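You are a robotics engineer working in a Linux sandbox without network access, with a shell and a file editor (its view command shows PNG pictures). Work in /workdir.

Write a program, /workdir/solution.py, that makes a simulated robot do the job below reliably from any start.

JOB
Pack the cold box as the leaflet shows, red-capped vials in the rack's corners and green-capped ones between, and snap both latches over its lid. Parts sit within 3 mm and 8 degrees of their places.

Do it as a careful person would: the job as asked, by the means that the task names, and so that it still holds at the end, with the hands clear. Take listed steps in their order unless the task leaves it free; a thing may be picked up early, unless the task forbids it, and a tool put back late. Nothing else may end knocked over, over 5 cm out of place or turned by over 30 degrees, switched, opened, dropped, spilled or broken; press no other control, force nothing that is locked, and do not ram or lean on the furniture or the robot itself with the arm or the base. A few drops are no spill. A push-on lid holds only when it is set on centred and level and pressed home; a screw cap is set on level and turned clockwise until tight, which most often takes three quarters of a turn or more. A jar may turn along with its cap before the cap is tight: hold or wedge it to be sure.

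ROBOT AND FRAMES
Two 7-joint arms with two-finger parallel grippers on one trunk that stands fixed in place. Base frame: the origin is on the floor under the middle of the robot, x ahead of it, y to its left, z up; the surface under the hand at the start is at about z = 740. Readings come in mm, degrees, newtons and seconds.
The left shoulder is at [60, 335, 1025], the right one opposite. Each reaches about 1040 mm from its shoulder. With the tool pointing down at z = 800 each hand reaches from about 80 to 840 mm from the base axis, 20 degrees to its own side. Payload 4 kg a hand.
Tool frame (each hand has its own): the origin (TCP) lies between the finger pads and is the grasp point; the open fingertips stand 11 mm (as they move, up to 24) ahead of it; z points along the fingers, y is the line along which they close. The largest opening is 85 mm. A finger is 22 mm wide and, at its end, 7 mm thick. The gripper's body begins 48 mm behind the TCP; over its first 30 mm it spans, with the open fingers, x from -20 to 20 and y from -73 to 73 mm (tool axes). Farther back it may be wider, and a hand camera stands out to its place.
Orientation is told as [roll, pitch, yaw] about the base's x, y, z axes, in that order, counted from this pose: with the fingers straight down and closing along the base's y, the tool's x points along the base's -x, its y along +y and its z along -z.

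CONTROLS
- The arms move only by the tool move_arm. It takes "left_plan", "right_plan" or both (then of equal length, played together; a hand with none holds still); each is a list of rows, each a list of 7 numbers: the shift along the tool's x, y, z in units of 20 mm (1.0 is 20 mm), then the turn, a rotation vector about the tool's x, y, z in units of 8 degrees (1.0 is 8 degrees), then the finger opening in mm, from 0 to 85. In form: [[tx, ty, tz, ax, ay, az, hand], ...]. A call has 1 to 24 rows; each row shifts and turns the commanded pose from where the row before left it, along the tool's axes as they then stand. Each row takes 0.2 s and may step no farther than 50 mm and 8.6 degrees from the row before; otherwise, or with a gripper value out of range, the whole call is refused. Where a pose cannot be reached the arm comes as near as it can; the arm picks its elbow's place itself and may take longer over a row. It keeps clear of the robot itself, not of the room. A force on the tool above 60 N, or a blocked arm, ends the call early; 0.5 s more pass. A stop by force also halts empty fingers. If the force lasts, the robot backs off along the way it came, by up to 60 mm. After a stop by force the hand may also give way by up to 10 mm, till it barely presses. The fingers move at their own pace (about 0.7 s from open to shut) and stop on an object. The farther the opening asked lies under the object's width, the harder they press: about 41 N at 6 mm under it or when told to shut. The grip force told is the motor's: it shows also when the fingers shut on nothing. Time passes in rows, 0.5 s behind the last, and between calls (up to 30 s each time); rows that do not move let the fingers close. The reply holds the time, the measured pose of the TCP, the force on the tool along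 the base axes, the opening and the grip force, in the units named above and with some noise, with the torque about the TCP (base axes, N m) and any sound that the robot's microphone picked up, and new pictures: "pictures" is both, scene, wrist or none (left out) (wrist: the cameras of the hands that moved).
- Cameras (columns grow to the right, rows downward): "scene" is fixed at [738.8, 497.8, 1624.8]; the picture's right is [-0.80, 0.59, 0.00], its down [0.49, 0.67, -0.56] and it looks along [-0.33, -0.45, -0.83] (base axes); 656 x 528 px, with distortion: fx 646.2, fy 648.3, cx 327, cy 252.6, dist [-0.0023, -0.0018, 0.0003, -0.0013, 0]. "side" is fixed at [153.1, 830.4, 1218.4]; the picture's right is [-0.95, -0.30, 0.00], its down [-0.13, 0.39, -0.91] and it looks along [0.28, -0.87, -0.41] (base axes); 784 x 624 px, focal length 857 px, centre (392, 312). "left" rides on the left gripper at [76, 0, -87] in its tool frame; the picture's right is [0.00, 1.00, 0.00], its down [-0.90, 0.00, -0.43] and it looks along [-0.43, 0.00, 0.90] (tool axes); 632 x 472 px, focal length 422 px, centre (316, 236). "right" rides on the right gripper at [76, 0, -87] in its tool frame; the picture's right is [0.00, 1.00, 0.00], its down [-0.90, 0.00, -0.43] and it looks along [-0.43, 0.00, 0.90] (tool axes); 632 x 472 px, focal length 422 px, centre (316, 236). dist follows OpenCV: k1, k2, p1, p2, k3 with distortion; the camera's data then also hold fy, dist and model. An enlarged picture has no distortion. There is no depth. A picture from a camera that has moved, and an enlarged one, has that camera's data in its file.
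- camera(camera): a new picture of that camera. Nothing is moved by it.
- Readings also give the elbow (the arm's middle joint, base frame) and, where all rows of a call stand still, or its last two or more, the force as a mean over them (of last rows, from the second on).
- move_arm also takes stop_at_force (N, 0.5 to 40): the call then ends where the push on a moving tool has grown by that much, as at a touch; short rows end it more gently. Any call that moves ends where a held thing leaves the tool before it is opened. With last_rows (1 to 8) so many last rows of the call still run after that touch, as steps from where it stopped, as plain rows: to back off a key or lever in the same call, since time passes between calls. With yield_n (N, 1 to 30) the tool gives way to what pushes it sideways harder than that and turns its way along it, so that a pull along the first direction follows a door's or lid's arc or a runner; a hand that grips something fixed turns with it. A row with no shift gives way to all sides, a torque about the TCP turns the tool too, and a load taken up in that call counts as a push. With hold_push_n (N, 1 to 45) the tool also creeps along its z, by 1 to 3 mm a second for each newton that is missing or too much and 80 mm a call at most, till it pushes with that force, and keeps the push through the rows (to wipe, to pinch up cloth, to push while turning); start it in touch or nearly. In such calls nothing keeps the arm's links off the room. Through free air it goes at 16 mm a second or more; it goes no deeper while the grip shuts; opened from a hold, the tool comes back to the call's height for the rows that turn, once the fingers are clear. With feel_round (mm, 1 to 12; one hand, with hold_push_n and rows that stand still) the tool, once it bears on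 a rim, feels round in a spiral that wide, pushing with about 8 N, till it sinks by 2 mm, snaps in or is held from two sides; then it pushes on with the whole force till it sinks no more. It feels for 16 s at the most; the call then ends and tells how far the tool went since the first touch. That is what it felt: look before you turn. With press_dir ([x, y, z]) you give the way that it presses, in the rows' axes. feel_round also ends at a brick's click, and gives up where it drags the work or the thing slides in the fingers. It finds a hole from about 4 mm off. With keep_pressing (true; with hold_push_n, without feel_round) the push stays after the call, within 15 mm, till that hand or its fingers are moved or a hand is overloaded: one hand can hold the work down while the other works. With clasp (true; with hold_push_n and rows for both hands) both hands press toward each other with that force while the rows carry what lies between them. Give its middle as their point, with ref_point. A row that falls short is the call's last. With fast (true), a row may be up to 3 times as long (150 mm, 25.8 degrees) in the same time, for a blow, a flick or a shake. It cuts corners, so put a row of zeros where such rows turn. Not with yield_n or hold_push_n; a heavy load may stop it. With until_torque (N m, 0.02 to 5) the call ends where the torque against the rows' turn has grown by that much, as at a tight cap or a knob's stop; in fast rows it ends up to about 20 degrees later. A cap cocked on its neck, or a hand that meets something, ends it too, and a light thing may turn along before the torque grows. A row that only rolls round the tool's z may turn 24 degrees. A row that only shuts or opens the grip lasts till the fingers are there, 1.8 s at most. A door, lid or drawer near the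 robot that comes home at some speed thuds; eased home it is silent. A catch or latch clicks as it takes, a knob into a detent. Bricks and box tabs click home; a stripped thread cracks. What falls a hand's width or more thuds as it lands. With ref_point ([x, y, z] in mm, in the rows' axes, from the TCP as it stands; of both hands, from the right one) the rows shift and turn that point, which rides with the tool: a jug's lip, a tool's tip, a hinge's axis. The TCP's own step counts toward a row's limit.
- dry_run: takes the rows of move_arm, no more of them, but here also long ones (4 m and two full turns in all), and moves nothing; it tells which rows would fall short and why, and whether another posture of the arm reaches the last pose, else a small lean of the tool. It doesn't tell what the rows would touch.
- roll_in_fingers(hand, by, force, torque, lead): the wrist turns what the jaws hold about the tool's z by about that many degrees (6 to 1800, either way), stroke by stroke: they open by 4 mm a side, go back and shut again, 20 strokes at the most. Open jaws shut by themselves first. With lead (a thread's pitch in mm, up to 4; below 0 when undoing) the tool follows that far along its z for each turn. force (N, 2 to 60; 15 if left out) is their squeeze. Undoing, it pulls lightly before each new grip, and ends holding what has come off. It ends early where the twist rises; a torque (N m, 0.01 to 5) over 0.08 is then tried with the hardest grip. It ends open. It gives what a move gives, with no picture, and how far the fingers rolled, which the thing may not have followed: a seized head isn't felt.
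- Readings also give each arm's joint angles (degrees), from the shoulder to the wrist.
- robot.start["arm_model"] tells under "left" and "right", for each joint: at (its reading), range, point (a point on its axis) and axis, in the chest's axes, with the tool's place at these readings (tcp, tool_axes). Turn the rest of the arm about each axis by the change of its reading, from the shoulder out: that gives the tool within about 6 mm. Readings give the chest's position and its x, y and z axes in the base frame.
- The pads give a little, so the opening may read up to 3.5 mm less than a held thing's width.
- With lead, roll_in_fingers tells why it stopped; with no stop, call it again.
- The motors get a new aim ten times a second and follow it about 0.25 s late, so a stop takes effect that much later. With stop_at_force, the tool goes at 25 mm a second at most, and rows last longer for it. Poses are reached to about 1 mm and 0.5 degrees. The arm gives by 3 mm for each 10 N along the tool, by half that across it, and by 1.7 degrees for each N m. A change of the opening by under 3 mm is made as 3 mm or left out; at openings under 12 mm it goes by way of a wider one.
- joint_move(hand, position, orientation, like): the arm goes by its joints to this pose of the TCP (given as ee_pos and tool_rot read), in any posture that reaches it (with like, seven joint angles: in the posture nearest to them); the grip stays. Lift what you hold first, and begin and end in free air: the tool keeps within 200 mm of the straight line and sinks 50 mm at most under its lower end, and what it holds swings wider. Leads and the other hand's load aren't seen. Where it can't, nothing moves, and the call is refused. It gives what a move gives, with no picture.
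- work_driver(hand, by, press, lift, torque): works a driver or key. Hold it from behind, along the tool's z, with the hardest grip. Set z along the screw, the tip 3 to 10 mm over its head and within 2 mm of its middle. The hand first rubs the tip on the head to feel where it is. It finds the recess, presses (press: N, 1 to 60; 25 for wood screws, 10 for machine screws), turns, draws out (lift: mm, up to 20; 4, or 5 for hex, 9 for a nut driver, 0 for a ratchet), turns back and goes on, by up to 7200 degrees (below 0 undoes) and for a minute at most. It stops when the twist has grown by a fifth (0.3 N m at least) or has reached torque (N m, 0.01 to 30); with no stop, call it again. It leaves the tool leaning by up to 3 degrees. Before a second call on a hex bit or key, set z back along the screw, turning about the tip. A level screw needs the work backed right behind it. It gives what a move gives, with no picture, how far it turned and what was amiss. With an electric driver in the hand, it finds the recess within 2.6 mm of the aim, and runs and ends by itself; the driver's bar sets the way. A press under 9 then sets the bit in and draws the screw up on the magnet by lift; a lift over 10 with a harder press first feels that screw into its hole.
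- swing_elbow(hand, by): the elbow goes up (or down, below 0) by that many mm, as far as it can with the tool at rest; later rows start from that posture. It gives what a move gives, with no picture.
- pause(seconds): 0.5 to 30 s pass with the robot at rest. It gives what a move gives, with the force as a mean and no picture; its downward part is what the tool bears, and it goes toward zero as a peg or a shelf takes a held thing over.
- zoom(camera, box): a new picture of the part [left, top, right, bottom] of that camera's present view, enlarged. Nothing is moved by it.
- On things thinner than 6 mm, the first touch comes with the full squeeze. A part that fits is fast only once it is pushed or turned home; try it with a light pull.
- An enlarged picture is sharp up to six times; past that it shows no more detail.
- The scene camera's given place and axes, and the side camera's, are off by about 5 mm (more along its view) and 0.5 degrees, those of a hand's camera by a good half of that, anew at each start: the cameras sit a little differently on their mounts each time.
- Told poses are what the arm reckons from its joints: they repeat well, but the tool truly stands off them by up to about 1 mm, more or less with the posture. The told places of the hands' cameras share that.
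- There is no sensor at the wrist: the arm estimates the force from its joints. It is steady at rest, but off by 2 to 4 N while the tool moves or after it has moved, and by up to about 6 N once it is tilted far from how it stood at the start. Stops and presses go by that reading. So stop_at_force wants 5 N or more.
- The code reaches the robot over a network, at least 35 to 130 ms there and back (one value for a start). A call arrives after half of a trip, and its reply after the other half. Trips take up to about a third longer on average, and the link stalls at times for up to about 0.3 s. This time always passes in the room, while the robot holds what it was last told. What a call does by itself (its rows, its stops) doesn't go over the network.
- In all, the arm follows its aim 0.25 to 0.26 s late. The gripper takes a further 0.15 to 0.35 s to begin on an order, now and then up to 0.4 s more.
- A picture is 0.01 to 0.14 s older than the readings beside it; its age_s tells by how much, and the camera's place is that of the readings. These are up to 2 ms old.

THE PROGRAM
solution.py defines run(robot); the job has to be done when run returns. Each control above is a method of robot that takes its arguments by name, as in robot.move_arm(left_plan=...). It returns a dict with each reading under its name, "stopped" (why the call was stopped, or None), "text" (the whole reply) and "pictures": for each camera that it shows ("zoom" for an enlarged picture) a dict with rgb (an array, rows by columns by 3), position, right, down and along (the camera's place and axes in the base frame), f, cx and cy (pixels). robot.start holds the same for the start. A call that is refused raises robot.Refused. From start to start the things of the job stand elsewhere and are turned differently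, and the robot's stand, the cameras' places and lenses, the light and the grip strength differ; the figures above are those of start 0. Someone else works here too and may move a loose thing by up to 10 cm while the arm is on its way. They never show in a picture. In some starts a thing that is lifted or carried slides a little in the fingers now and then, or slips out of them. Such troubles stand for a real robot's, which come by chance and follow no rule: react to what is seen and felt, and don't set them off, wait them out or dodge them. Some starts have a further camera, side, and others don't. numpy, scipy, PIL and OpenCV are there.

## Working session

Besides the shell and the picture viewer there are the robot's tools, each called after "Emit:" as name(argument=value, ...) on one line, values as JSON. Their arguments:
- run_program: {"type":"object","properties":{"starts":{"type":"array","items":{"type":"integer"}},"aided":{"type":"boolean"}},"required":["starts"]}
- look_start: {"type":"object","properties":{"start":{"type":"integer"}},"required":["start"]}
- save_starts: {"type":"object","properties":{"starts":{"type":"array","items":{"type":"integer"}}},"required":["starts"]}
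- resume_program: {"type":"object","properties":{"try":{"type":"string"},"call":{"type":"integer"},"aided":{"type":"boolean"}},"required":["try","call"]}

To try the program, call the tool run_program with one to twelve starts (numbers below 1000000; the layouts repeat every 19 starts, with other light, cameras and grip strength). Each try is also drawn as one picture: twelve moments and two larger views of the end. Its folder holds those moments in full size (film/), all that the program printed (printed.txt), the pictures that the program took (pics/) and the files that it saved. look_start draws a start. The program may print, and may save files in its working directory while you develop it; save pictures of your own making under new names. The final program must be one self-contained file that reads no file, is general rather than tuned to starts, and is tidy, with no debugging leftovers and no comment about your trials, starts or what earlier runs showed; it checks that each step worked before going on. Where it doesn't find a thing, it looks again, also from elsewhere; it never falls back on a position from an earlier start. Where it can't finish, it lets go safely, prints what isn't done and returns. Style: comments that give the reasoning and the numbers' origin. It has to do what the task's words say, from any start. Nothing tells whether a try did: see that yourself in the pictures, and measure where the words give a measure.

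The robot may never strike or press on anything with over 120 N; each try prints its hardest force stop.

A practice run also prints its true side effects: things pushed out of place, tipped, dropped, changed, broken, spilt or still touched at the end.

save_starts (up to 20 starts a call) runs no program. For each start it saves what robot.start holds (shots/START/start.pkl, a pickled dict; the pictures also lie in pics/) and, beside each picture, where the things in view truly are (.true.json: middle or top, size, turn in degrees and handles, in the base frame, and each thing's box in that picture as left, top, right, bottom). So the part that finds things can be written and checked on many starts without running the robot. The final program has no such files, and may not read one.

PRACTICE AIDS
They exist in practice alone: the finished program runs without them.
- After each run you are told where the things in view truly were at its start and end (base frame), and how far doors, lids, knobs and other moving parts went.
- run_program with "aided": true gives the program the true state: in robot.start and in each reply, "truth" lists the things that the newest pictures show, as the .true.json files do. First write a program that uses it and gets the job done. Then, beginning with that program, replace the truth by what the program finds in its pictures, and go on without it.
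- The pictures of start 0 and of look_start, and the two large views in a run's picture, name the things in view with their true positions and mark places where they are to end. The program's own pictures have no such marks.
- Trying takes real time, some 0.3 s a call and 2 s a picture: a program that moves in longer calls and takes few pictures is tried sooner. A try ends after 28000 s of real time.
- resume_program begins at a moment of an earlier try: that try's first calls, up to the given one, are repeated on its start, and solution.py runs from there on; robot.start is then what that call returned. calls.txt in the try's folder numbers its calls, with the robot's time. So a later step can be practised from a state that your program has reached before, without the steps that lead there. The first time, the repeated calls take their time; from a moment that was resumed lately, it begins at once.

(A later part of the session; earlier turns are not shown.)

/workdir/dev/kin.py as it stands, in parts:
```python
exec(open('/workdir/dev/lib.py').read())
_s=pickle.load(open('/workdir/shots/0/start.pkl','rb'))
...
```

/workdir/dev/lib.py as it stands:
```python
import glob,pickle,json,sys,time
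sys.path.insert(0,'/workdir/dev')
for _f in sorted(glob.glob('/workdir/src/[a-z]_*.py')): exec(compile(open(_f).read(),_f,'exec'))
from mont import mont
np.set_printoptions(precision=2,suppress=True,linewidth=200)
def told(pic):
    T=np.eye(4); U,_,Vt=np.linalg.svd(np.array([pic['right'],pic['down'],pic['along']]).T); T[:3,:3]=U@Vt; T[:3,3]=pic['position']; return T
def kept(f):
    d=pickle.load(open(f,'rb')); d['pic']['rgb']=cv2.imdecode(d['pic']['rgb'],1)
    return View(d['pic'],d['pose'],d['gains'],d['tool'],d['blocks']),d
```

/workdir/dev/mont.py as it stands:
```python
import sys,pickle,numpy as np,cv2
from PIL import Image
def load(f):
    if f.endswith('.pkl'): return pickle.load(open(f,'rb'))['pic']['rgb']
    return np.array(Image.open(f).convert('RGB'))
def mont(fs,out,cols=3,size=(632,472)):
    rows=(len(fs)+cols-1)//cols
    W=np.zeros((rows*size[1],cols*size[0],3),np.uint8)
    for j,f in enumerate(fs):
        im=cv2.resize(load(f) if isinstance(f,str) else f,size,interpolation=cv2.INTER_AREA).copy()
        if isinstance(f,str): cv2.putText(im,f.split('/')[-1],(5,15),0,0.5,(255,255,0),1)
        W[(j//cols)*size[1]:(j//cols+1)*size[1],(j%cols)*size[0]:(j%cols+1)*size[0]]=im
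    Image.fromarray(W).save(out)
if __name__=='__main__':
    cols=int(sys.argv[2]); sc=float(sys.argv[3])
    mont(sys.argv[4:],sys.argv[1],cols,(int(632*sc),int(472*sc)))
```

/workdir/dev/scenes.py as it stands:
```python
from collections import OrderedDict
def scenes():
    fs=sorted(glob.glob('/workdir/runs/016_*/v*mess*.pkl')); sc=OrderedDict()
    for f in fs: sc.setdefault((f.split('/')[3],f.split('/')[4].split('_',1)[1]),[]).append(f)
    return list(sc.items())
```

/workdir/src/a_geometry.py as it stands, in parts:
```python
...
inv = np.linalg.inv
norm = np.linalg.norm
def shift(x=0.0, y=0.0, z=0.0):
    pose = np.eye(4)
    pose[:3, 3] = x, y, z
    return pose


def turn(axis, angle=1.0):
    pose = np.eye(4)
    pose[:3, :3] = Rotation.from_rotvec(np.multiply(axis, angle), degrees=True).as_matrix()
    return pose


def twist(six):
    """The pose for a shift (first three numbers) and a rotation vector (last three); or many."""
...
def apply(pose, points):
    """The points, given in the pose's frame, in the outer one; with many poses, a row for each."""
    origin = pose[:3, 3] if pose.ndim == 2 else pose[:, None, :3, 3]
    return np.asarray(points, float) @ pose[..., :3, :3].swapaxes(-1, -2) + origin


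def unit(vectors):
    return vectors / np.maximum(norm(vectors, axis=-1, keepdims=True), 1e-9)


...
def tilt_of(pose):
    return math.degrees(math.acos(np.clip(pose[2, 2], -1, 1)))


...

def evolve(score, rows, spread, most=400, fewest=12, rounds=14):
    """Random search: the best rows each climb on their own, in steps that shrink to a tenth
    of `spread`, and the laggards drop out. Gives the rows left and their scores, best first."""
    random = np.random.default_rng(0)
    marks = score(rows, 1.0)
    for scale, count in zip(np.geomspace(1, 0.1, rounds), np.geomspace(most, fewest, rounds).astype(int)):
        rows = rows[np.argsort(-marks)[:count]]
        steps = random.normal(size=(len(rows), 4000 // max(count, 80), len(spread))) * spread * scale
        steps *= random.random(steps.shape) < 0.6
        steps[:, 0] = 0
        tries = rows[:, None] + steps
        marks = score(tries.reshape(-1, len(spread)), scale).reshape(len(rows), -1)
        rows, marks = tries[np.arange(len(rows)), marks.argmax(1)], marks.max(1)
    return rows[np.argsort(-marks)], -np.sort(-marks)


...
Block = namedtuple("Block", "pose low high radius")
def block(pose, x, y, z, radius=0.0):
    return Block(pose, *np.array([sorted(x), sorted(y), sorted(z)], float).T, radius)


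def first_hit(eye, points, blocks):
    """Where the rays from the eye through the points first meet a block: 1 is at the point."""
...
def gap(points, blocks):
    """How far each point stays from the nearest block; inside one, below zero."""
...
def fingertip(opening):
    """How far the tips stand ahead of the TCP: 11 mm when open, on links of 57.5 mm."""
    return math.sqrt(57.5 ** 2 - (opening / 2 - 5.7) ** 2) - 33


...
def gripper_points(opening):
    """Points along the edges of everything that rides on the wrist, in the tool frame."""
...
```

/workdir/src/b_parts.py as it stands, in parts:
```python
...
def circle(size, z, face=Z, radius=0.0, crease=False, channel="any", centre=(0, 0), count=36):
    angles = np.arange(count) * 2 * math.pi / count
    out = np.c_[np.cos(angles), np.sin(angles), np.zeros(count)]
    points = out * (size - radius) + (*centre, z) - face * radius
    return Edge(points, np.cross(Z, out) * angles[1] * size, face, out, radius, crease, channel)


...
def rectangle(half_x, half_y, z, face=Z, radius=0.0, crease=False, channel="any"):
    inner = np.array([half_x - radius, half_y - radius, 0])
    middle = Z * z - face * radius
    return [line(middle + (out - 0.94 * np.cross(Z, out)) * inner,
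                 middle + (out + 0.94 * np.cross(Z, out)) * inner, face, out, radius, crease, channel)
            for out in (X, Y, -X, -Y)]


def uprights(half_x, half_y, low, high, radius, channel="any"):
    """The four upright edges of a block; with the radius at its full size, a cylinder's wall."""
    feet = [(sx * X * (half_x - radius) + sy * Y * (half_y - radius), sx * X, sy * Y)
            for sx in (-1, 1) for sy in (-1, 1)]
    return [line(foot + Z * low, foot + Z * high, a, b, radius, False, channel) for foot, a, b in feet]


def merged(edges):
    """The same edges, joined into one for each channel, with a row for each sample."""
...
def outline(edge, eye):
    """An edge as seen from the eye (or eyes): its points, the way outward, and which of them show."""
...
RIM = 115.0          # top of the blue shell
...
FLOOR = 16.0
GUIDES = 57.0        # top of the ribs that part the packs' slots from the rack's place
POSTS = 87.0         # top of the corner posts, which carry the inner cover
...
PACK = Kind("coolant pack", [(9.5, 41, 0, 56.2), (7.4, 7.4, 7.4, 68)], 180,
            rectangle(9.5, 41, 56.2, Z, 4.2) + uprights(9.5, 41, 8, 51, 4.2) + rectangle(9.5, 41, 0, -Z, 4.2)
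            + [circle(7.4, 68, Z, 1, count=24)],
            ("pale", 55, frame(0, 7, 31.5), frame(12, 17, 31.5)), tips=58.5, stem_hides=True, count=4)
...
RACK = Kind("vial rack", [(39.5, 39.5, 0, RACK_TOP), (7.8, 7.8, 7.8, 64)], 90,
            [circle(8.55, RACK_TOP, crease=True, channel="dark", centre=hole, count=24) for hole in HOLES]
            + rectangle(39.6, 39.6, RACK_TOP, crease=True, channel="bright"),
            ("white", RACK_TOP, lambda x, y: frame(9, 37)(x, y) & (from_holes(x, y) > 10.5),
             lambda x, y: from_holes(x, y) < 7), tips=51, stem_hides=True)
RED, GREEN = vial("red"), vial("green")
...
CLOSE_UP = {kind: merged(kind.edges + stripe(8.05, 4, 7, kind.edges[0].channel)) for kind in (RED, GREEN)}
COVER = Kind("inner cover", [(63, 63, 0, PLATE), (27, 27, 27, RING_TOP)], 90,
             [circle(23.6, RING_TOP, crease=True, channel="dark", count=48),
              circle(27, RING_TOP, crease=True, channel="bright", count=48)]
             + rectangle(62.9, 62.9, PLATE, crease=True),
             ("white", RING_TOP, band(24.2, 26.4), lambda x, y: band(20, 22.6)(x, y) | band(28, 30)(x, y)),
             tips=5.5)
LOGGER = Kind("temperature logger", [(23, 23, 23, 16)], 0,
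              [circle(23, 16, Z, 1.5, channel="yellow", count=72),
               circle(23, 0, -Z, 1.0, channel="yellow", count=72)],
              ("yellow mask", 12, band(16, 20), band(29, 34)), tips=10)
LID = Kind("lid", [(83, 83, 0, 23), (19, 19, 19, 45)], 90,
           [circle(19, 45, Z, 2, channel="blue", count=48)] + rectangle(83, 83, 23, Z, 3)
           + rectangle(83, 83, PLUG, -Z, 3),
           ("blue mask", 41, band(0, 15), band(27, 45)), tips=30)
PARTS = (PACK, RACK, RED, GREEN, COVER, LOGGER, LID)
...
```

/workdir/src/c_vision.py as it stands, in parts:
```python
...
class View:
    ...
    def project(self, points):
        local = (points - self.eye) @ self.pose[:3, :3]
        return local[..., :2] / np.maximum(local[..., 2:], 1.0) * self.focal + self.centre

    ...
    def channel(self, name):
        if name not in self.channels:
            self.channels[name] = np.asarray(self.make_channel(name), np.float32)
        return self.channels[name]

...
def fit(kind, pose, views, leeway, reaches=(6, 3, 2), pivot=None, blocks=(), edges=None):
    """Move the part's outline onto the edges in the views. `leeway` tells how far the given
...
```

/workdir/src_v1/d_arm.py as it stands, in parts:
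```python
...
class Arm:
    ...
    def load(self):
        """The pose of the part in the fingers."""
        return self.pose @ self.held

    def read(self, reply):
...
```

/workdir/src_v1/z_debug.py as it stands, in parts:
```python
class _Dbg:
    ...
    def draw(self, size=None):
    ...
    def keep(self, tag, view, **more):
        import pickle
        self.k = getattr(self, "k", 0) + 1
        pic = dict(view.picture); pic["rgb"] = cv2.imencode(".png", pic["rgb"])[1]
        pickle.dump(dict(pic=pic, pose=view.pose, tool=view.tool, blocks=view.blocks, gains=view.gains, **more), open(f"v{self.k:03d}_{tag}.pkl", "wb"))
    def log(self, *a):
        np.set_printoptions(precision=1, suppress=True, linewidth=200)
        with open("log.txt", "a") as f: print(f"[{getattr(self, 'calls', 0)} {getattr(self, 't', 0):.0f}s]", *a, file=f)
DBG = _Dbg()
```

View /tmp/m.png

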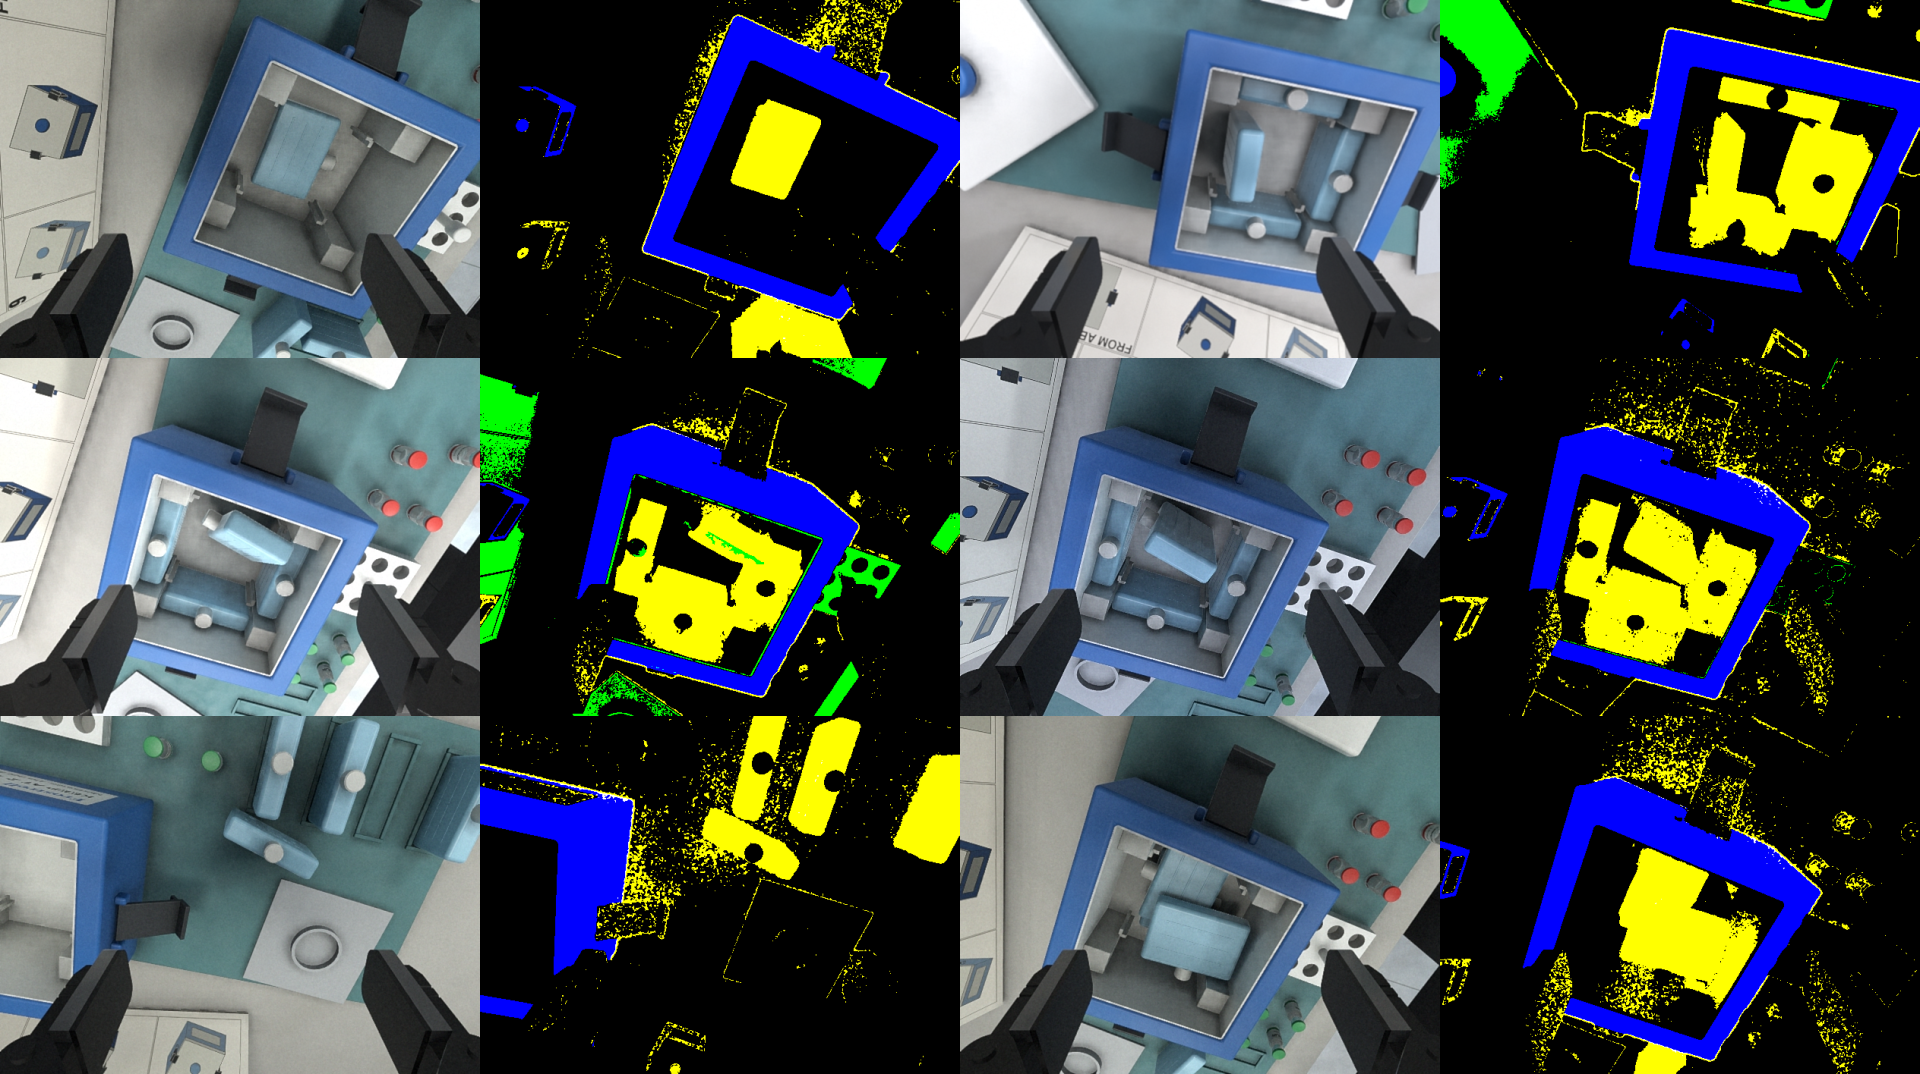

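```bash
cd /workdir && cat > dev/p_search.py <<'E'
def wall(size, low, high, channel="any"):
    return uprights(size, size, low, high, size, channel)

def inside_of(box):
    blocks = [block(box, (-64, 64), (-64, 64), (0, FLOOR))]
    for side in (box @ turn(Z, yaw) for yaw in range(0, 360, 90)):
        blocks += [block(side, (63.5, 83), (-83, 83), (0, RIM)), block(side, (43.5, 64), (43.5, 64), (0, POSTS)),
                   block(side, (37, 43.5), (37, 43.5), (0, GUIDES))]
    return blocks

FALLEN = {
    PACK: ("icy", 28, merged(PACK.edges + wall(7.4, 58, 67))),
    RACK: ("grey mask", 19, merged(RACK.edges + rectangle(39.5, 39.5, 0, -Z) + uprights(39.5, 39.5, 1, 18, 1) + [circle(7.8, 64, Z, 1)])),
    RED: ("red mask", 36.5, merged(CLOSE_UP[RED] + wall(8, 2, 21) + [circle(8, 0, -Z, 1)])),
    GREEN: ("green mask", 36.5, merged(CLOSE_UP[GREEN] + wall(8, 2, 21) + [circle(8, 0, -Z, 1)])),
    COVER: ("grey mask", 4, merged(COVER.edges + rectangle(63, 63, 0, -Z))),
    LOGGER: ("yellow mask", 8, merged(LOGGER.edges + wall(23, 2, 14, "yellow"))),
    LID: ("blue mask", 38, LID.edges)}

def sample(image, pixels):
    pixels = np.float32(pixels)
    return cv2.remap(image, pixels[..., 0], pixels[..., 1], cv2.INTER_LINEAR, borderMode=cv2.BORDER_REPLICATE)

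def depth_map(view, blocks):
    h, w = view.rgb.shape[:2]
    pixels = np.dstack(np.meshgrid(np.arange(0, w, 3), np.arange(0, h, 3)))
    rays = np.dstack([(pixels - view.centre) / view.focal, np.ones(pixels.shape[:2])])
    depth = first_hit(view.eye, apply(view.pose, rays), view.blocks + blocks)
    depth[[0, -1]] = depth[:, [0, -1]] = 0
    return np.float32(np.minimum(depth, 1e3))

def search(kind, views, centre, span, ground, blocks, hiding):
    mask, middle, edges = FALLEN[kind]
    depths = [depth_map(view, hiding) for view in views]
    random = np.random.default_rng(0)
    def visible(view, depth, points):
        return (points - view.eye) @ view.pose[:3, 2] < sample(depth, view.project(points) / 3) + 4
    for view in views:
        view.channels["grey mask"] = np.float32(view.channel("hsv")[..., 1] < 0.15)
        view.channels["log"] = np.log(cv2.GaussianBlur(view.rgb, (0, 0), 0.7) + 0.05)
    points = random.uniform((centre[0] - span, centre[1] - span, ground - 5), (centre[0] + span, centre[1] + span, ground + 150), (1000, 1000, 3))
    votes = sum(visible(view, depth, points) * (3 * sample(cv2.dilate(view.channel(mask), np.ones((3, 3))), view.project(points)) - 2) for view, depth in zip(views, depths))
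    points = points[votes > 1.5]
    points = points[:60000]; points = points[gap(points, blocks) > 2]
    if len(points) == 0: return []
    n = 12000
    turns = Rotation.random(n, random_state=1) if kind not in (COVER, LID) else Rotation.from_rotvec(random.normal(size=(n, 3)) * (0.4, 0.4, 0.5))
    seeds = np.c_[points[random.integers(len(points), size=n)], turns.as_rotvec(degrees=True)]
    hx, hy, r, top = kind.solids[0]
    core = np.array([(x * (hx - r * 0.7 - 2), y * (hy - r * 0.7 - 2), z) for x in (-1, 0, 1) for y in (-1, 0, 1) for z in (2, top / 2, top - 2)] + [(0, 0, kind.height - 3)])
    near = [b for b in blocks if gap(points[:500], [b]).min() < 2 * kind.size + 40]
    def score(rows, scale):
        poses = twist(rows) @ shift(z=-middle)
        step = max(0.8, scale * min(kind.size / 4, 7))
        total = np.zeros(len(rows))
        for view, depth in zip(views, depths):
            eyes = apply(inv(poses), [view.eye])
            for edge in edges:
                points, out, shown = outline(edge, eyes)
                inner, outer = (apply(poses, points + sign * step * out) for sign in (-1, 1))
                shown &= visible(view, depth, inner)
                inner, outer = view.project(inner), view.project(outer)
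                if edge.channel == "any":
                    contrast = norm(sample(view.channel("log"), inner) - sample(view.channel("log"), outer), axis=-1) / 0.35
                    if kind is PACK: contrast = np.minimum(contrast, 1) * np.where(edge.points[:, 2] < 57, sample(view.channel(mask), inner), 2 - 2 * sample(view.channel("pale mask"), inner))
                else:
                    contrast = (sample(view.channel(edge.channel), inner) - sample(view.channel(edge.channel), outer)) / 0.08
                length = norm(np.cross(edge.along, unit(points - eyes)), axis=-1)
                total += np.sum(shown * length * (np.clip(contrast, -0.5, 2 if kind is PACK and edge.channel == "any" else 1) - 0.4), 1)
        body = apply(poses, core)
        sunk = np.maximum(-gap(body, near), ground - 8 - body[..., 2]).clip(0)
        return total - 3 * sunk.sum(1)
    rows, marks = evolve(score, seeds, np.array([1, 1, 1.5, 0, 0, 0]) * min(8, kind.size / 3) + (0, 0, 0, 15, 15, 15))
    found = []
    for pose, mark in zip(twist(rows[:4]) @ shift(z=-middle), marks):
        found.append((fit(kind, pose, views, (2, 2, 2, 4, 4, 4 if kind.period else 0), (3, 2), blocks=hiding, edges=edges), mark))
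    return found
E
cat > dev/t_search.py <<'E'
exec(open('/workdir/dev/lib.py').read()); exec(open('/workdir/dev/scenes.py').read())
if 'search' not in globals(): exec(open('/workdir/dev/p_search.py').read())
S=scenes(); ims=[]
KIND={k.name:k for k in PARTS}
def overlay(kind,pose,v,edges,tag):
    fit(kind,pose,[v],np.zeros(6),(2,),edges=edges,blocks=hiding); im=DBG.draw(); cv2.putText(im,tag,(3,20),0,.7,(255,255,0),2); return im
for i in map(int,sys.argv[2:]):
    vs,ds=zip(*[kept(f) for f in S[i][1]]); d=ds[-1]; box=d['box']
    th={}
    for dd in ds:
        for t in (dd['truth']['things'] if isinstance(dd['truth'],dict) else dd['truth']): th[tuple(t['centre'])]=t
    word=S[i][0][1][:-4].split('_')[1]
    tilted=[t for t in th.values() if t.get('tilt',0)>8 and word in t['name']]
    kind=[k for k in PARTS if k.name in tilted[0]['name']][0] if tilted else [k for k in PARTS if word in k.name][0]
    known=[b for n,ps in d['packed'].items() for p in ps for b in KIND[n].blocks(box@p,0)]+[b for n,ps in d['loose'].items() for p in ps for b in KIND[n].blocks(p,0)]
    blocks=inside_of(box)+known; hiding=blocks+[block(box,(-17,17),(s*83,s*135),(50,85)) for s in(-1,1)]
    t0=time.time(); found=search(kind,list(vs),d['point'],120,box[2,3],blocks,hiding)
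    out=[]
    for f,m in found[:3]:
        c=apply(f.pose,(0,0,kind.height/2)); t=min([t for t in th.values() if kind.name in t['name']] or [dict(centre=[0,0,0],tilt=0)],key=lambda t:norm(c-t['centre']))
        out.append(f"m{m:.0f} q{f.quality:.2f} n{f.seen} d{norm(c-t['centre']):.1f} t{tilt_of(f.pose):.0f}/{t['tilt']}")
    print(i,kind.name[:9],f"{time.time()-t0:.0f}s",' | '.join(out),flush=True)
    if found: ims+=[overlay(kind,found[0][0].pose,v,FALLEN[kind][2],str(i)) for v in vs[:2]]
mont(ims,sys.argv[1],8,(240,240))
E
export OMP_NUM_THREADS=1 OPENBLAS_NUM_THREADS=1; python3 dev/t_search.py /tmp/a.png 0 1 3 8 20 21 24 27 39 > /tmp/a.txt 2>&1 & python3 dev/t_search.py /tmp/b.png 4 5 12 16 37 13 17 38 29 35 31 28 36; wait; cat /tmp/a.txt
```

```text
Traceback (most recent call last):
  File "/workdir/dev/t_search.py", line 17, in <module>
    t0=time.time(); found=search(kind,list(vs),d['point'],120,box[2,3],blocks,hiding)
                          ~~~~~~^^^^^^^^^^^^^^^^^^^^^^^^^^^^^^^^^^^^^^^^^^^^^^^^^^^^^
  File "<string>", line 34, in search
  File "<string>", line 28, in depth_map
  File "/workdir/src/a_geometry.py", line 119, in first_hit
    for pose, low, high, _ in blocks:
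        ^^^^^^^^^^^^^^^^^^
ValueError: not enough values to unpack (expected 4, got 3)Traceback (most recent call last):
  File "/workdir/dev/t_search.py", line 17, in <module>
    t0=time.time(); found=search(kind,list(vs),d['point'],120,box[2,3],blocks,hiding)
                          ~~~~~~^^^^^^^^^^^^^^^^^^^^^^^^^^^^^^^^^^^^^^^^^^^^^^^^^^^^^
  File "<string>", line 34, in search
  File "<string>", line 28, in depth_map
  File "/workdir/src/a_geometry.py", line 119, in first_hit
    for pose, low, high, _ in blocks:
        ^^^^^^^^^^^^^^^^^^
ValueError: not enough values to unpack (expected 4, got 3)
```

```bash
cd /workdir && sed -i "s/d\['tool'\],d\['blocks'\]),d/d['tool'],[Block(*b[:3],0) for b in d['blocks']]),d/" dev/lib.py && sed -i 's/blocks=view.blocks, gains/blocks=[tuple(b) for b in view.blocks], gains/' src/z_debug.py; export OMP_NUM_THREADS=1 OPENBLAS_NUM_THREADS=1; python3 dev/t_search.py /tmp/a.png 0 1 3 8 20 21 24 27 39 > /tmp/a.txt 2>&1 & python3 dev/t_search.py /tmp/b.png 4 5 12 16 37 13 17 38 29 35 31 28 36; wait; cat /tmp/a.txt
```

```text
4 coolant p 15s m398 q0.94 n316 d0.9 t0/0 | m394 q0.94 n316 d0.9 t0/0 | m390 q0.94 n316 d0.9 t0/0
5 coolant p 14s m182 q0.66 n195 d1.0 t91/90 | m177 q0.69 n212 d1.2 t89/90 | m176 q0.65 n193 d1.0 t91/90
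12 coolant p 15s m88 q0.33 n92 d51.4 t114/0 | m83 q0.29 n92 d72.1 t20/0 | m81 q0.27 n86 d74.0 t98/90
16 coolant p 14s m326 q0.92 n278 d1.4 t90/90 | m323 q0.92 n279 d1.4 t90/90 | m322 q0.93 n280 d1.4 t90/90
37 coolant p 15s m77 q0.31 n100 d10.3 t98/90 | m75 q0.28 n89 d64.0 t144/0 | m72 q0.28 n54 d47.1 t55/0
13 vial rack 24s m193 q0.37 n101 d53.2 t168/87 | m186 q0.35 n108 d20.5 t176/87 | m172 q0.29 n84 d57.8 t170/87
17 vial rack 23s m200 q0.33 n104 d34.8 t173/47 | m188 q0.37 n116 d25.6 t177/47 | m188 q0.40 n103 d27.7 t169/47
38 vial rack 22s m377 q0.92 n228 d44.4 t161/19 | m376 q0.92 n227 d44.4 t161/19 | m320 q0.81 n194 d44.6 t162/19
29 temperatu 10s m76 q1.00 n56 d0.9 t109/109 | m72 q1.00 n54 d0.7 t106/109 | m71 q0.98 n57 d2.8 t66/109
35 temperatu 10s m266 q0.94 n247 d0.9 t165/14 | m266 q0.94 n248 d0.9 t165/14 | m266 q0.94 n248 d0.9 t165/14
31 inner cov 16s m420 q0.43 n259 d205.7 t1/35 | m414 q0.41 n243 d205.4 t3/35 | m406 q0.38 n220 d205.2 t2/35
28 inner cov 16s m1306 q0.96 n566 d1.4 t0/0 | m1301 q0.96 n565 d1.4 t0/0 | m1300 q0.96 n566 d1.4 t0/0
36 lid 14s m933 q0.95 n308 d1012.6 t0/0 | m932 q0.94 n306 d1012.6 t0/0 | m932 q0.95 n308 d1012.6 t0/0
0 red-cappe 12s m120 q0.82 n202 d1.0 t90/90 | m120 q0.82 n201 d1.1 t91/90 | m120 q0.82 n202 d1.1 t91/90
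1 red-cappe 11s m157 q0.84 n254 d0.4 t93/91 | m156 q0.84 n255 d0.4 t93/91 | m156 q0.86 n259 d0.4 t93/91
3 red-cappe 11s m143 q0.84 n245 d1.1 t92/91 | m142 q0.84 n247 d1.1 t92/91 | m142 q0.84 n246 d1.1 t92/91
8 red-cappe 11s m170 q0.84 n236 d0.7 t48/48 | m170 q0.86 n244 d0.7 t48/48 | m170 q0.85 n237 d0.7 t48/48
20 green-cap 11s m107 q0.77 n164 d1.1 t91/90 | m107 q0.79 n167 d1.1 t91/90 | m107 q0.78 n165 d1.1 t91/90
21 green-cap 12s m88 q0.72 n162 d1.1 t61/61 | m88 q0.71 n161 d1.1 t61/61 | m87 q0.70 n159 d1.1 t61/61
24 red-cappe 12s m187 q0.85 n268 d0.9 t78/79 | m187 q0.85 n268 d1.0 t78/79 | m187 q0.84 n267 d1.0 t78/79
27 red-cappe 12s m172 q0.79 n232 d1.7 t78/79 | m172 q0.78 n234 d1.7 t78/79 | m172 q0.78 n235 d1.7 t78/79
39 vial rack 23s m1375 q0.97 n944 d1.0 t14/14 | m379 q0.85 n226 d44.0 t166/14 | m295 q0.43 n125 d28.7 t175/14
```

```bash
cd /workdir && python3 - <<'E'
p='dev/p_search.py'; s=open(p).read()
s=s.replace('''    turns = Rotation.random(n, random_state=1) if kind not in (COVER, LID) else Rotation.from_rotvec(random.normal(size=(n, 3)) * (0.4, 0.4, 0.5))
''','''    rests = np.array(RESTS.get(kind, [(0, 0, 0)]))
    turns = (Rotation.from_rotvec(np.outer(random.uniform(-180, 180, n), Z), degrees=True)
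             * Rotation.from_rotvec(random.normal(size=(n, 3)) * random.choice([0, 10, 35], (n, 1)), degrees=True)
             * Rotation.from_rotvec(rests[random.integers(len(rests), size=n)], degrees=True))
''')
s=s.replace("def sample(",'''RESTS = {PACK: [(0, 0, 0), (90, 0, 0), (0, 90, 0)], RED: [(0, 0, 0), (90, 0, 0)], GREEN: [(0, 0, 0), (90, 0, 0)], LOGGER: [(0, 0, 0), (90, 0, 0)], RACK: [(0, 0, 0), (0, 0, 0), (90, 0, 0)]}
def sample(''')
s=s.replace("return total - 3 * sunk.sum(1)","return total - 3 * sunk.sum(1) - 1000 * (kind in (RACK, COVER, LID)) * (poses[:, 2, 2] < -0.3)")
open(p,'w').write(s)
E
export OMP_NUM_THREADS=1 OPENBLAS_NUM_THREADS=1; python3 dev/t_search.py /tmp/a.png 13 17 38 31 33 23 > /tmp/a.txt 2>&1 & python3 dev/t_search.py /tmp/b.png 4 5 6 7 12 16 37 8 21; wait; cat /tmp/a.txt
```

```text
4 coolant p 15s m405 q0.94 n316 d0.9 t0/0 | m404 q0.94 n315 d0.9 t0/0 | m404 q0.94 n315 d0.9 t0/0
5 coolant p 16s m179 q0.67 n197 d1.0 t90/90 | m175 q0.69 n213 d1.3 t89/90 | m170 q0.67 n198 d1.0 t90/90
6 coolant p 15s m353 q0.84 n262 d1.4 t0/0 | m349 q0.84 n262 d1.4 t0/0 | m346 q0.83 n259 d1.4 t0/0
7 coolant p 15s m504 q0.84 n272 d0.7 t86/88 | m501 q0.83 n269 d0.7 t86/88 | m500 q0.84 n271 d0.7 t86/88
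12 coolant p 16s m168 q0.68 n208 d0.8 t90/90 | m167 q0.69 n211 d0.7 t90/90 | m166 q0.72 n221 d0.6 t90/90
16 coolant p 16s m337 q0.92 n279 d1.4 t90/90 | m330 q0.92 n279 d1.4 t90/90 | m329 q0.92 n279 d1.4 t90/90
37 coolant p 16s m244 q0.87 n264 d0.6 t90/90 | m239 q0.87 n266 d0.6 t90/90 | m227 q0.88 n268 d0.6 t90/90
8 red-cappe 11s m171 q0.86 n243 d0.7 t48/48 | m170 q0.85 n238 d0.7 t48/48 | m170 q0.85 n241 d0.7 t48/48
21 green-cap 12s m87 q0.70 n160 d1.0 t61/61 | m87 q0.71 n161 d1.0 t61/61 | m87 q0.72 n165 d1.0 t61/61
13 vial rack 26s m100 q0.23 n68 d45.2 t107/87 | m100 q0.33 n81 d20.7 t99/87 | m98 q0.25 n68 d15.8 t110/87
17 vial rack 25s m135 q0.41 n100 d19.9 t104/47 | m115 q0.35 n103 d29.7 t108/47 | m100 q0.33 n80 d26.2 t104/47
38 vial rack 26s m1198 q0.94 n891 d0.8 t19/19 | m1187 q0.94 n890 d0.8 t19/19 | m1167 q0.94 n890 d0.8 t19/19
31 inner cov 18s m458 q0.43 n262 d205.8 t1/35 | m429 q0.33 n193 d204.4 t3/35 | m424 q0.31 n176 d205.9 t1/35
33 lid 15s m930 q0.81 n263 d1021.4 t0/0 | m925 q0.80 n260 d1021.3 t0/0 | m920 q0.82 n265 d1021.3 t0/0
23 temperatu 10s m118 q0.46 n71 d5.3 t94/73 | m118 q0.51 n80 d5.0 t96/73 | m118 q0.53 n84 d4.9 t96/73
```

```bash
cd /workdir && python3 - <<'E'
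exec(open('/workdir/dev/lib.py').read()); exec(open('/workdir/dev/scenes.py').read())
S=scenes(); ims=[]
for i in (31,17,23):
    for j in range(3):
        v,d=kept(S[i][1][j]); ims.append(v.picture['rgb'])
    print(d['point']-d['box'][:3,3],[(t['name'],np.array(t['centre'])-d['box'][:3,3],t['tilt']) for t in (d['truth']['things'] if isinstance(d['truth'],dict) else d['truth']) if t.get('tilt',0)>5])
mont(ims,'/tmp/m.png',3,(480,358))
E
```

```text
[ 0.3  47.53 30.  ] [('grey inner cover', array([-25.36, 188.71,  41.64]), 35)]
[-0.17 -0.27 30.  ] [('coolant pack', array([ -0.87, -22.78,  53.07]), 90), ('white vial rack', array([ 8.13, 17.22, 75.07]), 47)]
[ 0.34  0.19 31.4 ] [('green-capped vial', array([-19.02,   8.77,  46.49]), 61), ('green-capped vial', array([-69.02, 101.77,   9.49]), 90), ('yellow temperature logger', array([-21.02, -51.23, 102.49]), 73)]
```

View /tmp/m.png

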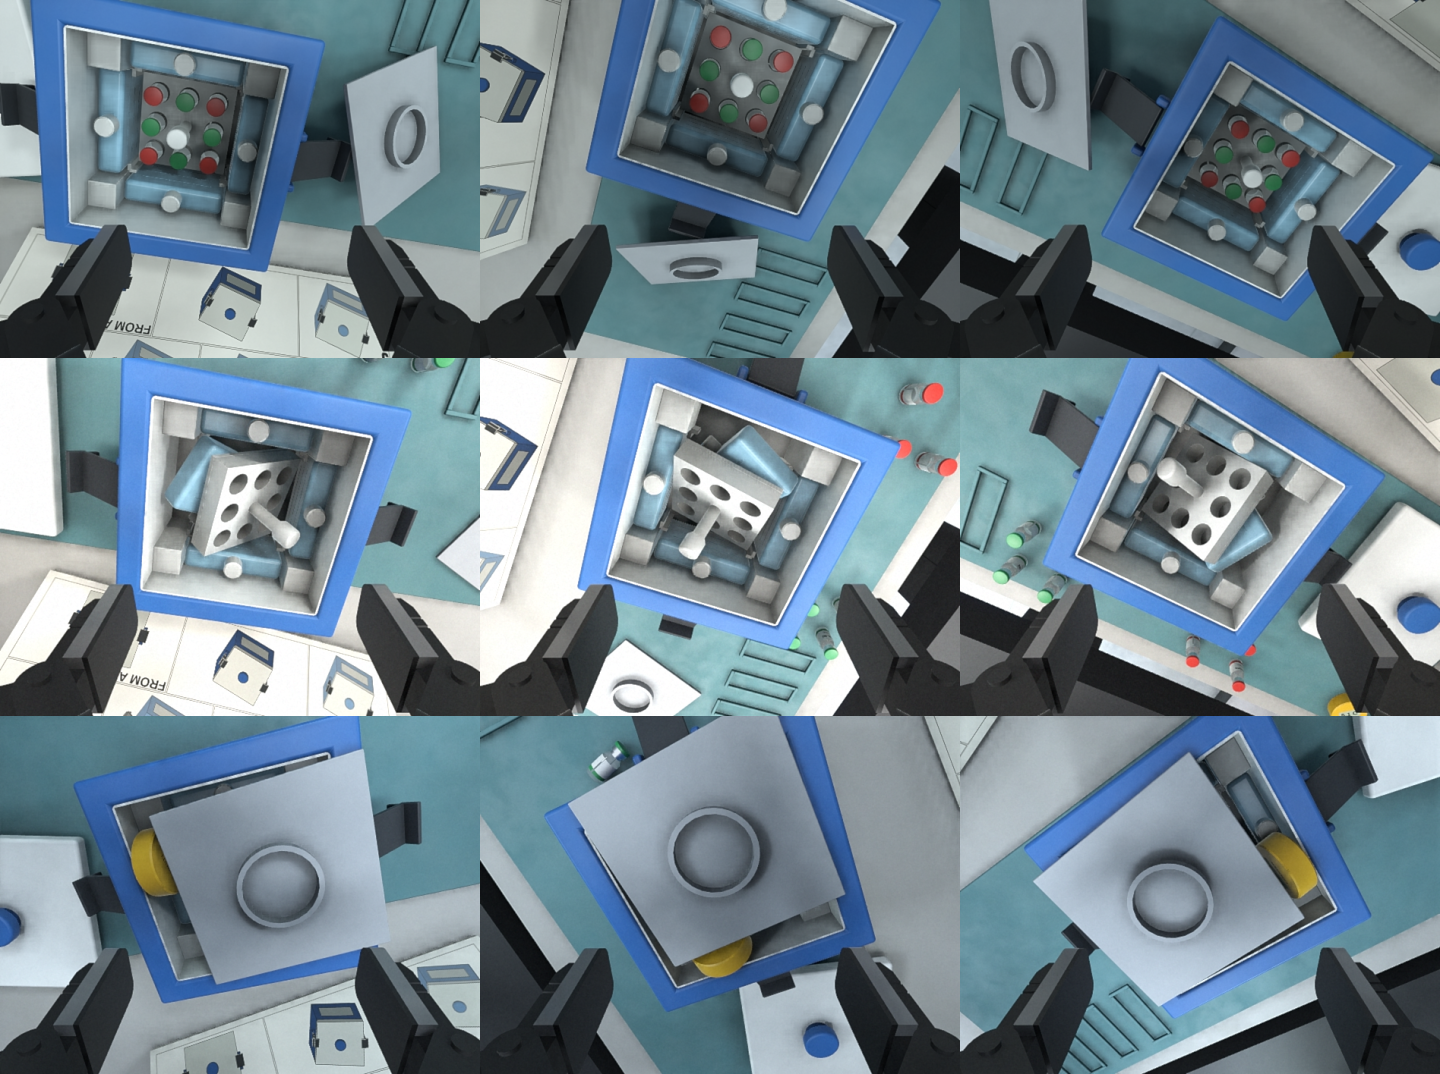

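```bash
cd /workdir && cat > dev/p_grasp.py <<'E'
RING = [turn(Z, yaw)[:3, 0] for yaw in range(0, 360, 30)]
def ups_of(kind):
    if kind in (PACK, RACK): return np.array([Z, Y, -Y, X, -X]), np.array([8, 4, 4, 0, 0])
    if kind.period: return np.array([Z]), np.array([8])
    return np.array([Z] + RING), np.array([8] + [0] * 12)

def corners(kind):
    return np.array([(sx * (hx - r) + r * d[0], sy * (hy - r) + r * d[1], z) for hx, hy, r, top in kind.solids
                     for d in RING for sx, sy in [np.sign(d[:2] + 1e-6)] for z in (0, top)])

Pinch = namedtuple("Pinch", "frame width half round")
def pinches(kind):
    """frame: y along the closing line, origin in the middle of the solid"""
    out = []; below = 0
    for hx, hy, r, top in kind.solids:
        side = np.array([hx - r, hy - r, (top - below) / 2])
        middle = shift(z=(top + below) / 2)
        if r: out.append(Pinch(middle, 2 * r, np.array([0, 0, side[2] - 3]), True))
        else:
            out += [Pinch(middle @ turn(Z, yaw), 2 * w, np.array([l - 7, 0, side[2] - 7]).clip(0), False) for yaw, w, l in ((0, hy, hx), (180, hy, hx), (90, hx, hy), (270, hx, hy))]
        out += [Pinch(shift(z=top / 2) @ turn(X, s * 90), top, np.array([hx - 0.3 * r - 7, 0, hy - 0.3 * r - 7]).clip(0), False) for s in (-1, 1)]
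        below = top
    return [p for p in out if p.width < 83]

def plan_grasps(kind, pose, blocks, ground):
    ups, merits = ups_of(kind); floor = (corners(kind) @ ups.T).min(0)
    near = [b for b in blocks if gap(pose[:3, 3], [b]) < 260]
    own = kind.blocks(pose, 0); found = []
    random = np.random.default_rng(0)
    for pinch in pinches(kind):
        if abs((pose @ pinch.frame)[2, 1]) > 0.7 and not pinch.round: continue
        opening = min(85, pinch.width + 7); shape = gripper_points(opening); fingers = shape[shape[:, 2] > -75]
        def tools(rows):
            spin, pitch, u, v, depth, offset = rows.T; zero = 0 * u
            u, v = np.clip(u, -1, 1) * pinch.half[0], np.clip(v, -1, 1) * pinch.half[2]
            return (pinch.frame @ twist(np.c_[u, zero, v, zero, zero, spin * pinch.round]) @ twist(np.c_[zero, zero, zero, zero, pitch, zero])
                    @ twist(np.c_[np.clip(offset, -7, 7), zero, np.clip(depth, 2.5, 9) - fingertip(pinch.width), zero, zero, zero]))
        def judge(rows):
            local = tools(rows); world = pose @ local
            points = apply(world, shape)
            room = np.minimum(gap(points, near).min(1), points[..., 2].min(1) - ground)
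            room = np.minimum(room, np.min([gap(apply(world, fingers) + Z * rise, own).min(1) for rise in (0, 6, 14, 28)], 0))
            able = ((apply(local, shape) @ ups.T).min(1) > floor + 2.5) & (local[:, :3, 2] @ ups.T < -0.64)
            lean = np.degrees(np.arccos(np.clip(-world[:, 2, 2], -1, 1)))
            merit = np.where(able, merits, -20).max(1)
            off = norm(apply(local, [(0, 0, fingertip(pinch.width) - 5)])[:, 0] - Z * kind.solids[0][3] / 2, axis=1)
            return room, merit, lean, off
        def score(rows, scale):
            room, merit, lean, off = judge(rows)
            return np.minimum(room, 3.4) + 5 * np.minimum(room - 1, 0) + merit - np.maximum(lean - 45, 0) - lean / 50 - off / 30 + np.clip(rows[:, 4], 2.5, 6) / 5 - abs(np.clip(rows[:, 5], -7, 7)) / 10
        seeds = random.uniform((0, 0, -1, -1, 2.5, -7), (360, 360, 1, 1, 9, 7), (4000, 6))
        seeds = seeds[(pose @ tools(seeds))[:, 2, 2] < -0.65]
        if len(seeds) < 10: continue
        rows, marks = evolve(score, seeds, np.array([12, 12, 0.4, 0.4, 2, 3]), 30, 6, 8, 300)
        room, merit, lean, off = judge(rows)
        found.append((marks[0], pinch.width, room[0], merit[0], lean[0], pose @ tools(rows)[0]))
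    return sorted(found, key=lambda f: -f[0])
E
sed -i 's/def evolve(score, rows, spread, most=400, fewest=12, rounds=14):/def evolve(score, rows, spread, most=400, fewest=12, rounds=14, effort=4000):/; s/4000 \/\/ max(count, 80)/min(50, effort \/\/ count)/' src/a_geometry.py
python3 - <<'E'
s=open('/workdir/dev/t_search.py').read()
s=s.replace("    if found: ims+=","    if found: pickle.dump((kind.name,found[0][0].pose,[tuple(b) for b in blocks],box),open(f'/tmp/stray{i}.pkl','wb'))\n    if found: ims+=")
open('/workdir/dev/t_search.py','w').write(s)
E
cat > dev/t_grasp.py <<'E'
exec(open('/workdir/dev/lib.py').read())
if 'plan_grasps' not in globals(): exec(open('/workdir/dev/p_grasp.py').read())
KIND={k.name:k for k in PARTS}
for i in sys.argv[1:]:
    name,pose,blocks,box=pickle.load(open(f'/tmp/stray{i}.pkl','rb')); kind=KIND[name]
    blocks=[Block(*b) for b in blocks]+[block(box,(-17,17),(s*83,s*140),(0,85)) for s in(-1,1)]
    t0=time.time(); f=plan_grasps(kind,pose,blocks,box[2,3])
    print(i,name[:9],apply(inv(box)@pose,(0,0,kind.height/2)).round(),round(tilt_of(pose)),f"{time.time()-t0:.0f}s",' | '.join(f"w{x[1]:.0f} room{x[2]:.1f} m{x[3]} l{x[4]:.0f}" for x in f[:3]),flush=True)
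E
export OMP_NUM_THREADS=1 OPENBLAS_NUM_THREADS=1; (python3 dev/t_search.py /tmp/a.png 0 1 3 8 9 11 20 21 24 27 >/dev/null; python3 dev/t_grasp.py 0 1 3 8 9 11 20 21 24 27) > /tmp/a.txt 2>&1 & python3 dev/t_search.py /tmp/b.png 4 5 7 12 16 37 38 35 28 >/dev/null;  python3 dev/t_grasp.py 4 5 7 12 16 37 38 35 28; wait; cat /tmp/a.txt
```

```text
4 coolant p [-73. 192.  34.] 0 5s w19 room3.4 m8 l0 | w19 room3.4 m8 l0 | w15 room3.4 m8 l0
5 coolant p [-1. -4. 24.] 90 9s w15 room-0.5 m0 l4 | w82 room-8.1 m8 l40 | w82 room-8.1 m8 l40
7 coolant p [-20.  19.  65.] 86 8s w15 room-2.7 m0 l20 | w56 room-3.8 m0 l4 | w56 room-3.7 m0 l15
12 coolant p [  4. -24.  58.] 90 9s w56 room3.4 m4 l0 | w56 room3.4 m4 l0 | w19 room3.3 m4 l1
16 coolant p [ -7. -22.  58.] 90 9s w56 room2.5 m4 l1 | w56 room2.5 m4 l0 | w15 room1.6 m4 l17
37 coolant p [  5. -20.  58.] 90 9s w19 room3.5 m4 l0 | w19 room3.5 m4 l0 | w56 room3.5 m4 l0
38 vial rack [-39.   4. 141.] 19 7s w16 room3.5 m8 l0 | w79 room2.2 m8 l18 | w79 room2.2 m8 l18
35 temperatu [-25. -31. 104.] 15 2s w46 room3.4 m8 l2
28 inner cov [  7.  46. 121.] 0 1s w54 room3.4 m8 l0
0 red-cappe [  0. -13.  44.] 91 7s w38 room-0.6 m0 l3 | w38 room-0.6 m0 l3 | w15 room1.7 m-20 l13
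1 red-cappe [ -3. -23.  43.] 92 8s w38 room-1.0 m0 l5 | w38 room-1.0 m0 l5 | w16 room-2.0 m0 l16
3 red-cappe [ -2. -23.  43.] 92 7s w16 room-0.9 m0 l8 | w38 room-1.1 m0 l5 | w38 room-1.2 m0 l4
8 red-cappe [28. 28. 51.] 48 7s w16 room0.9 m0 l15 | w38 room-5.1 m0 l42 | w38 room-5.1 m0 l42
9 red-cappe [28. 28. 51.] 48 7s w16 room1.0 m0 l28 | w38 room-5.6 m0 l42 | w38 room-5.6 m0 l42
11 red-cappe [ 24. -28.  42.] 92 7s w16 room-4.3 m0 l22 | w15 room-9.1 m8 l44 | w30 room-8.8 m0 l42
20 green-cap [-63. 106.   7.] 91 8s w38 room1.0 m0 l48 | w38 room1.0 m0 l48 | w15 room-2.2 m0 l22
21 green-cap [-18.  10.  44.] 61 7s w16 room-3.4 m8 l20 | w15 room-4.1 m8 l11 | w38 room-8.1 m0 l34
24 red-cappe [ 24. -15.  43.] 78 8s w15 room-2.2 m0 l22 | w16 room-2.6 m0 l21 | w38 room-8.9 m0 l39
27 red-cappe [ 24. -16.  44.] 78 7s w15 room-2.0 m0 l21 | w16 room-2.5 m0 l21 | w38 room-8.9 m0 l12
```

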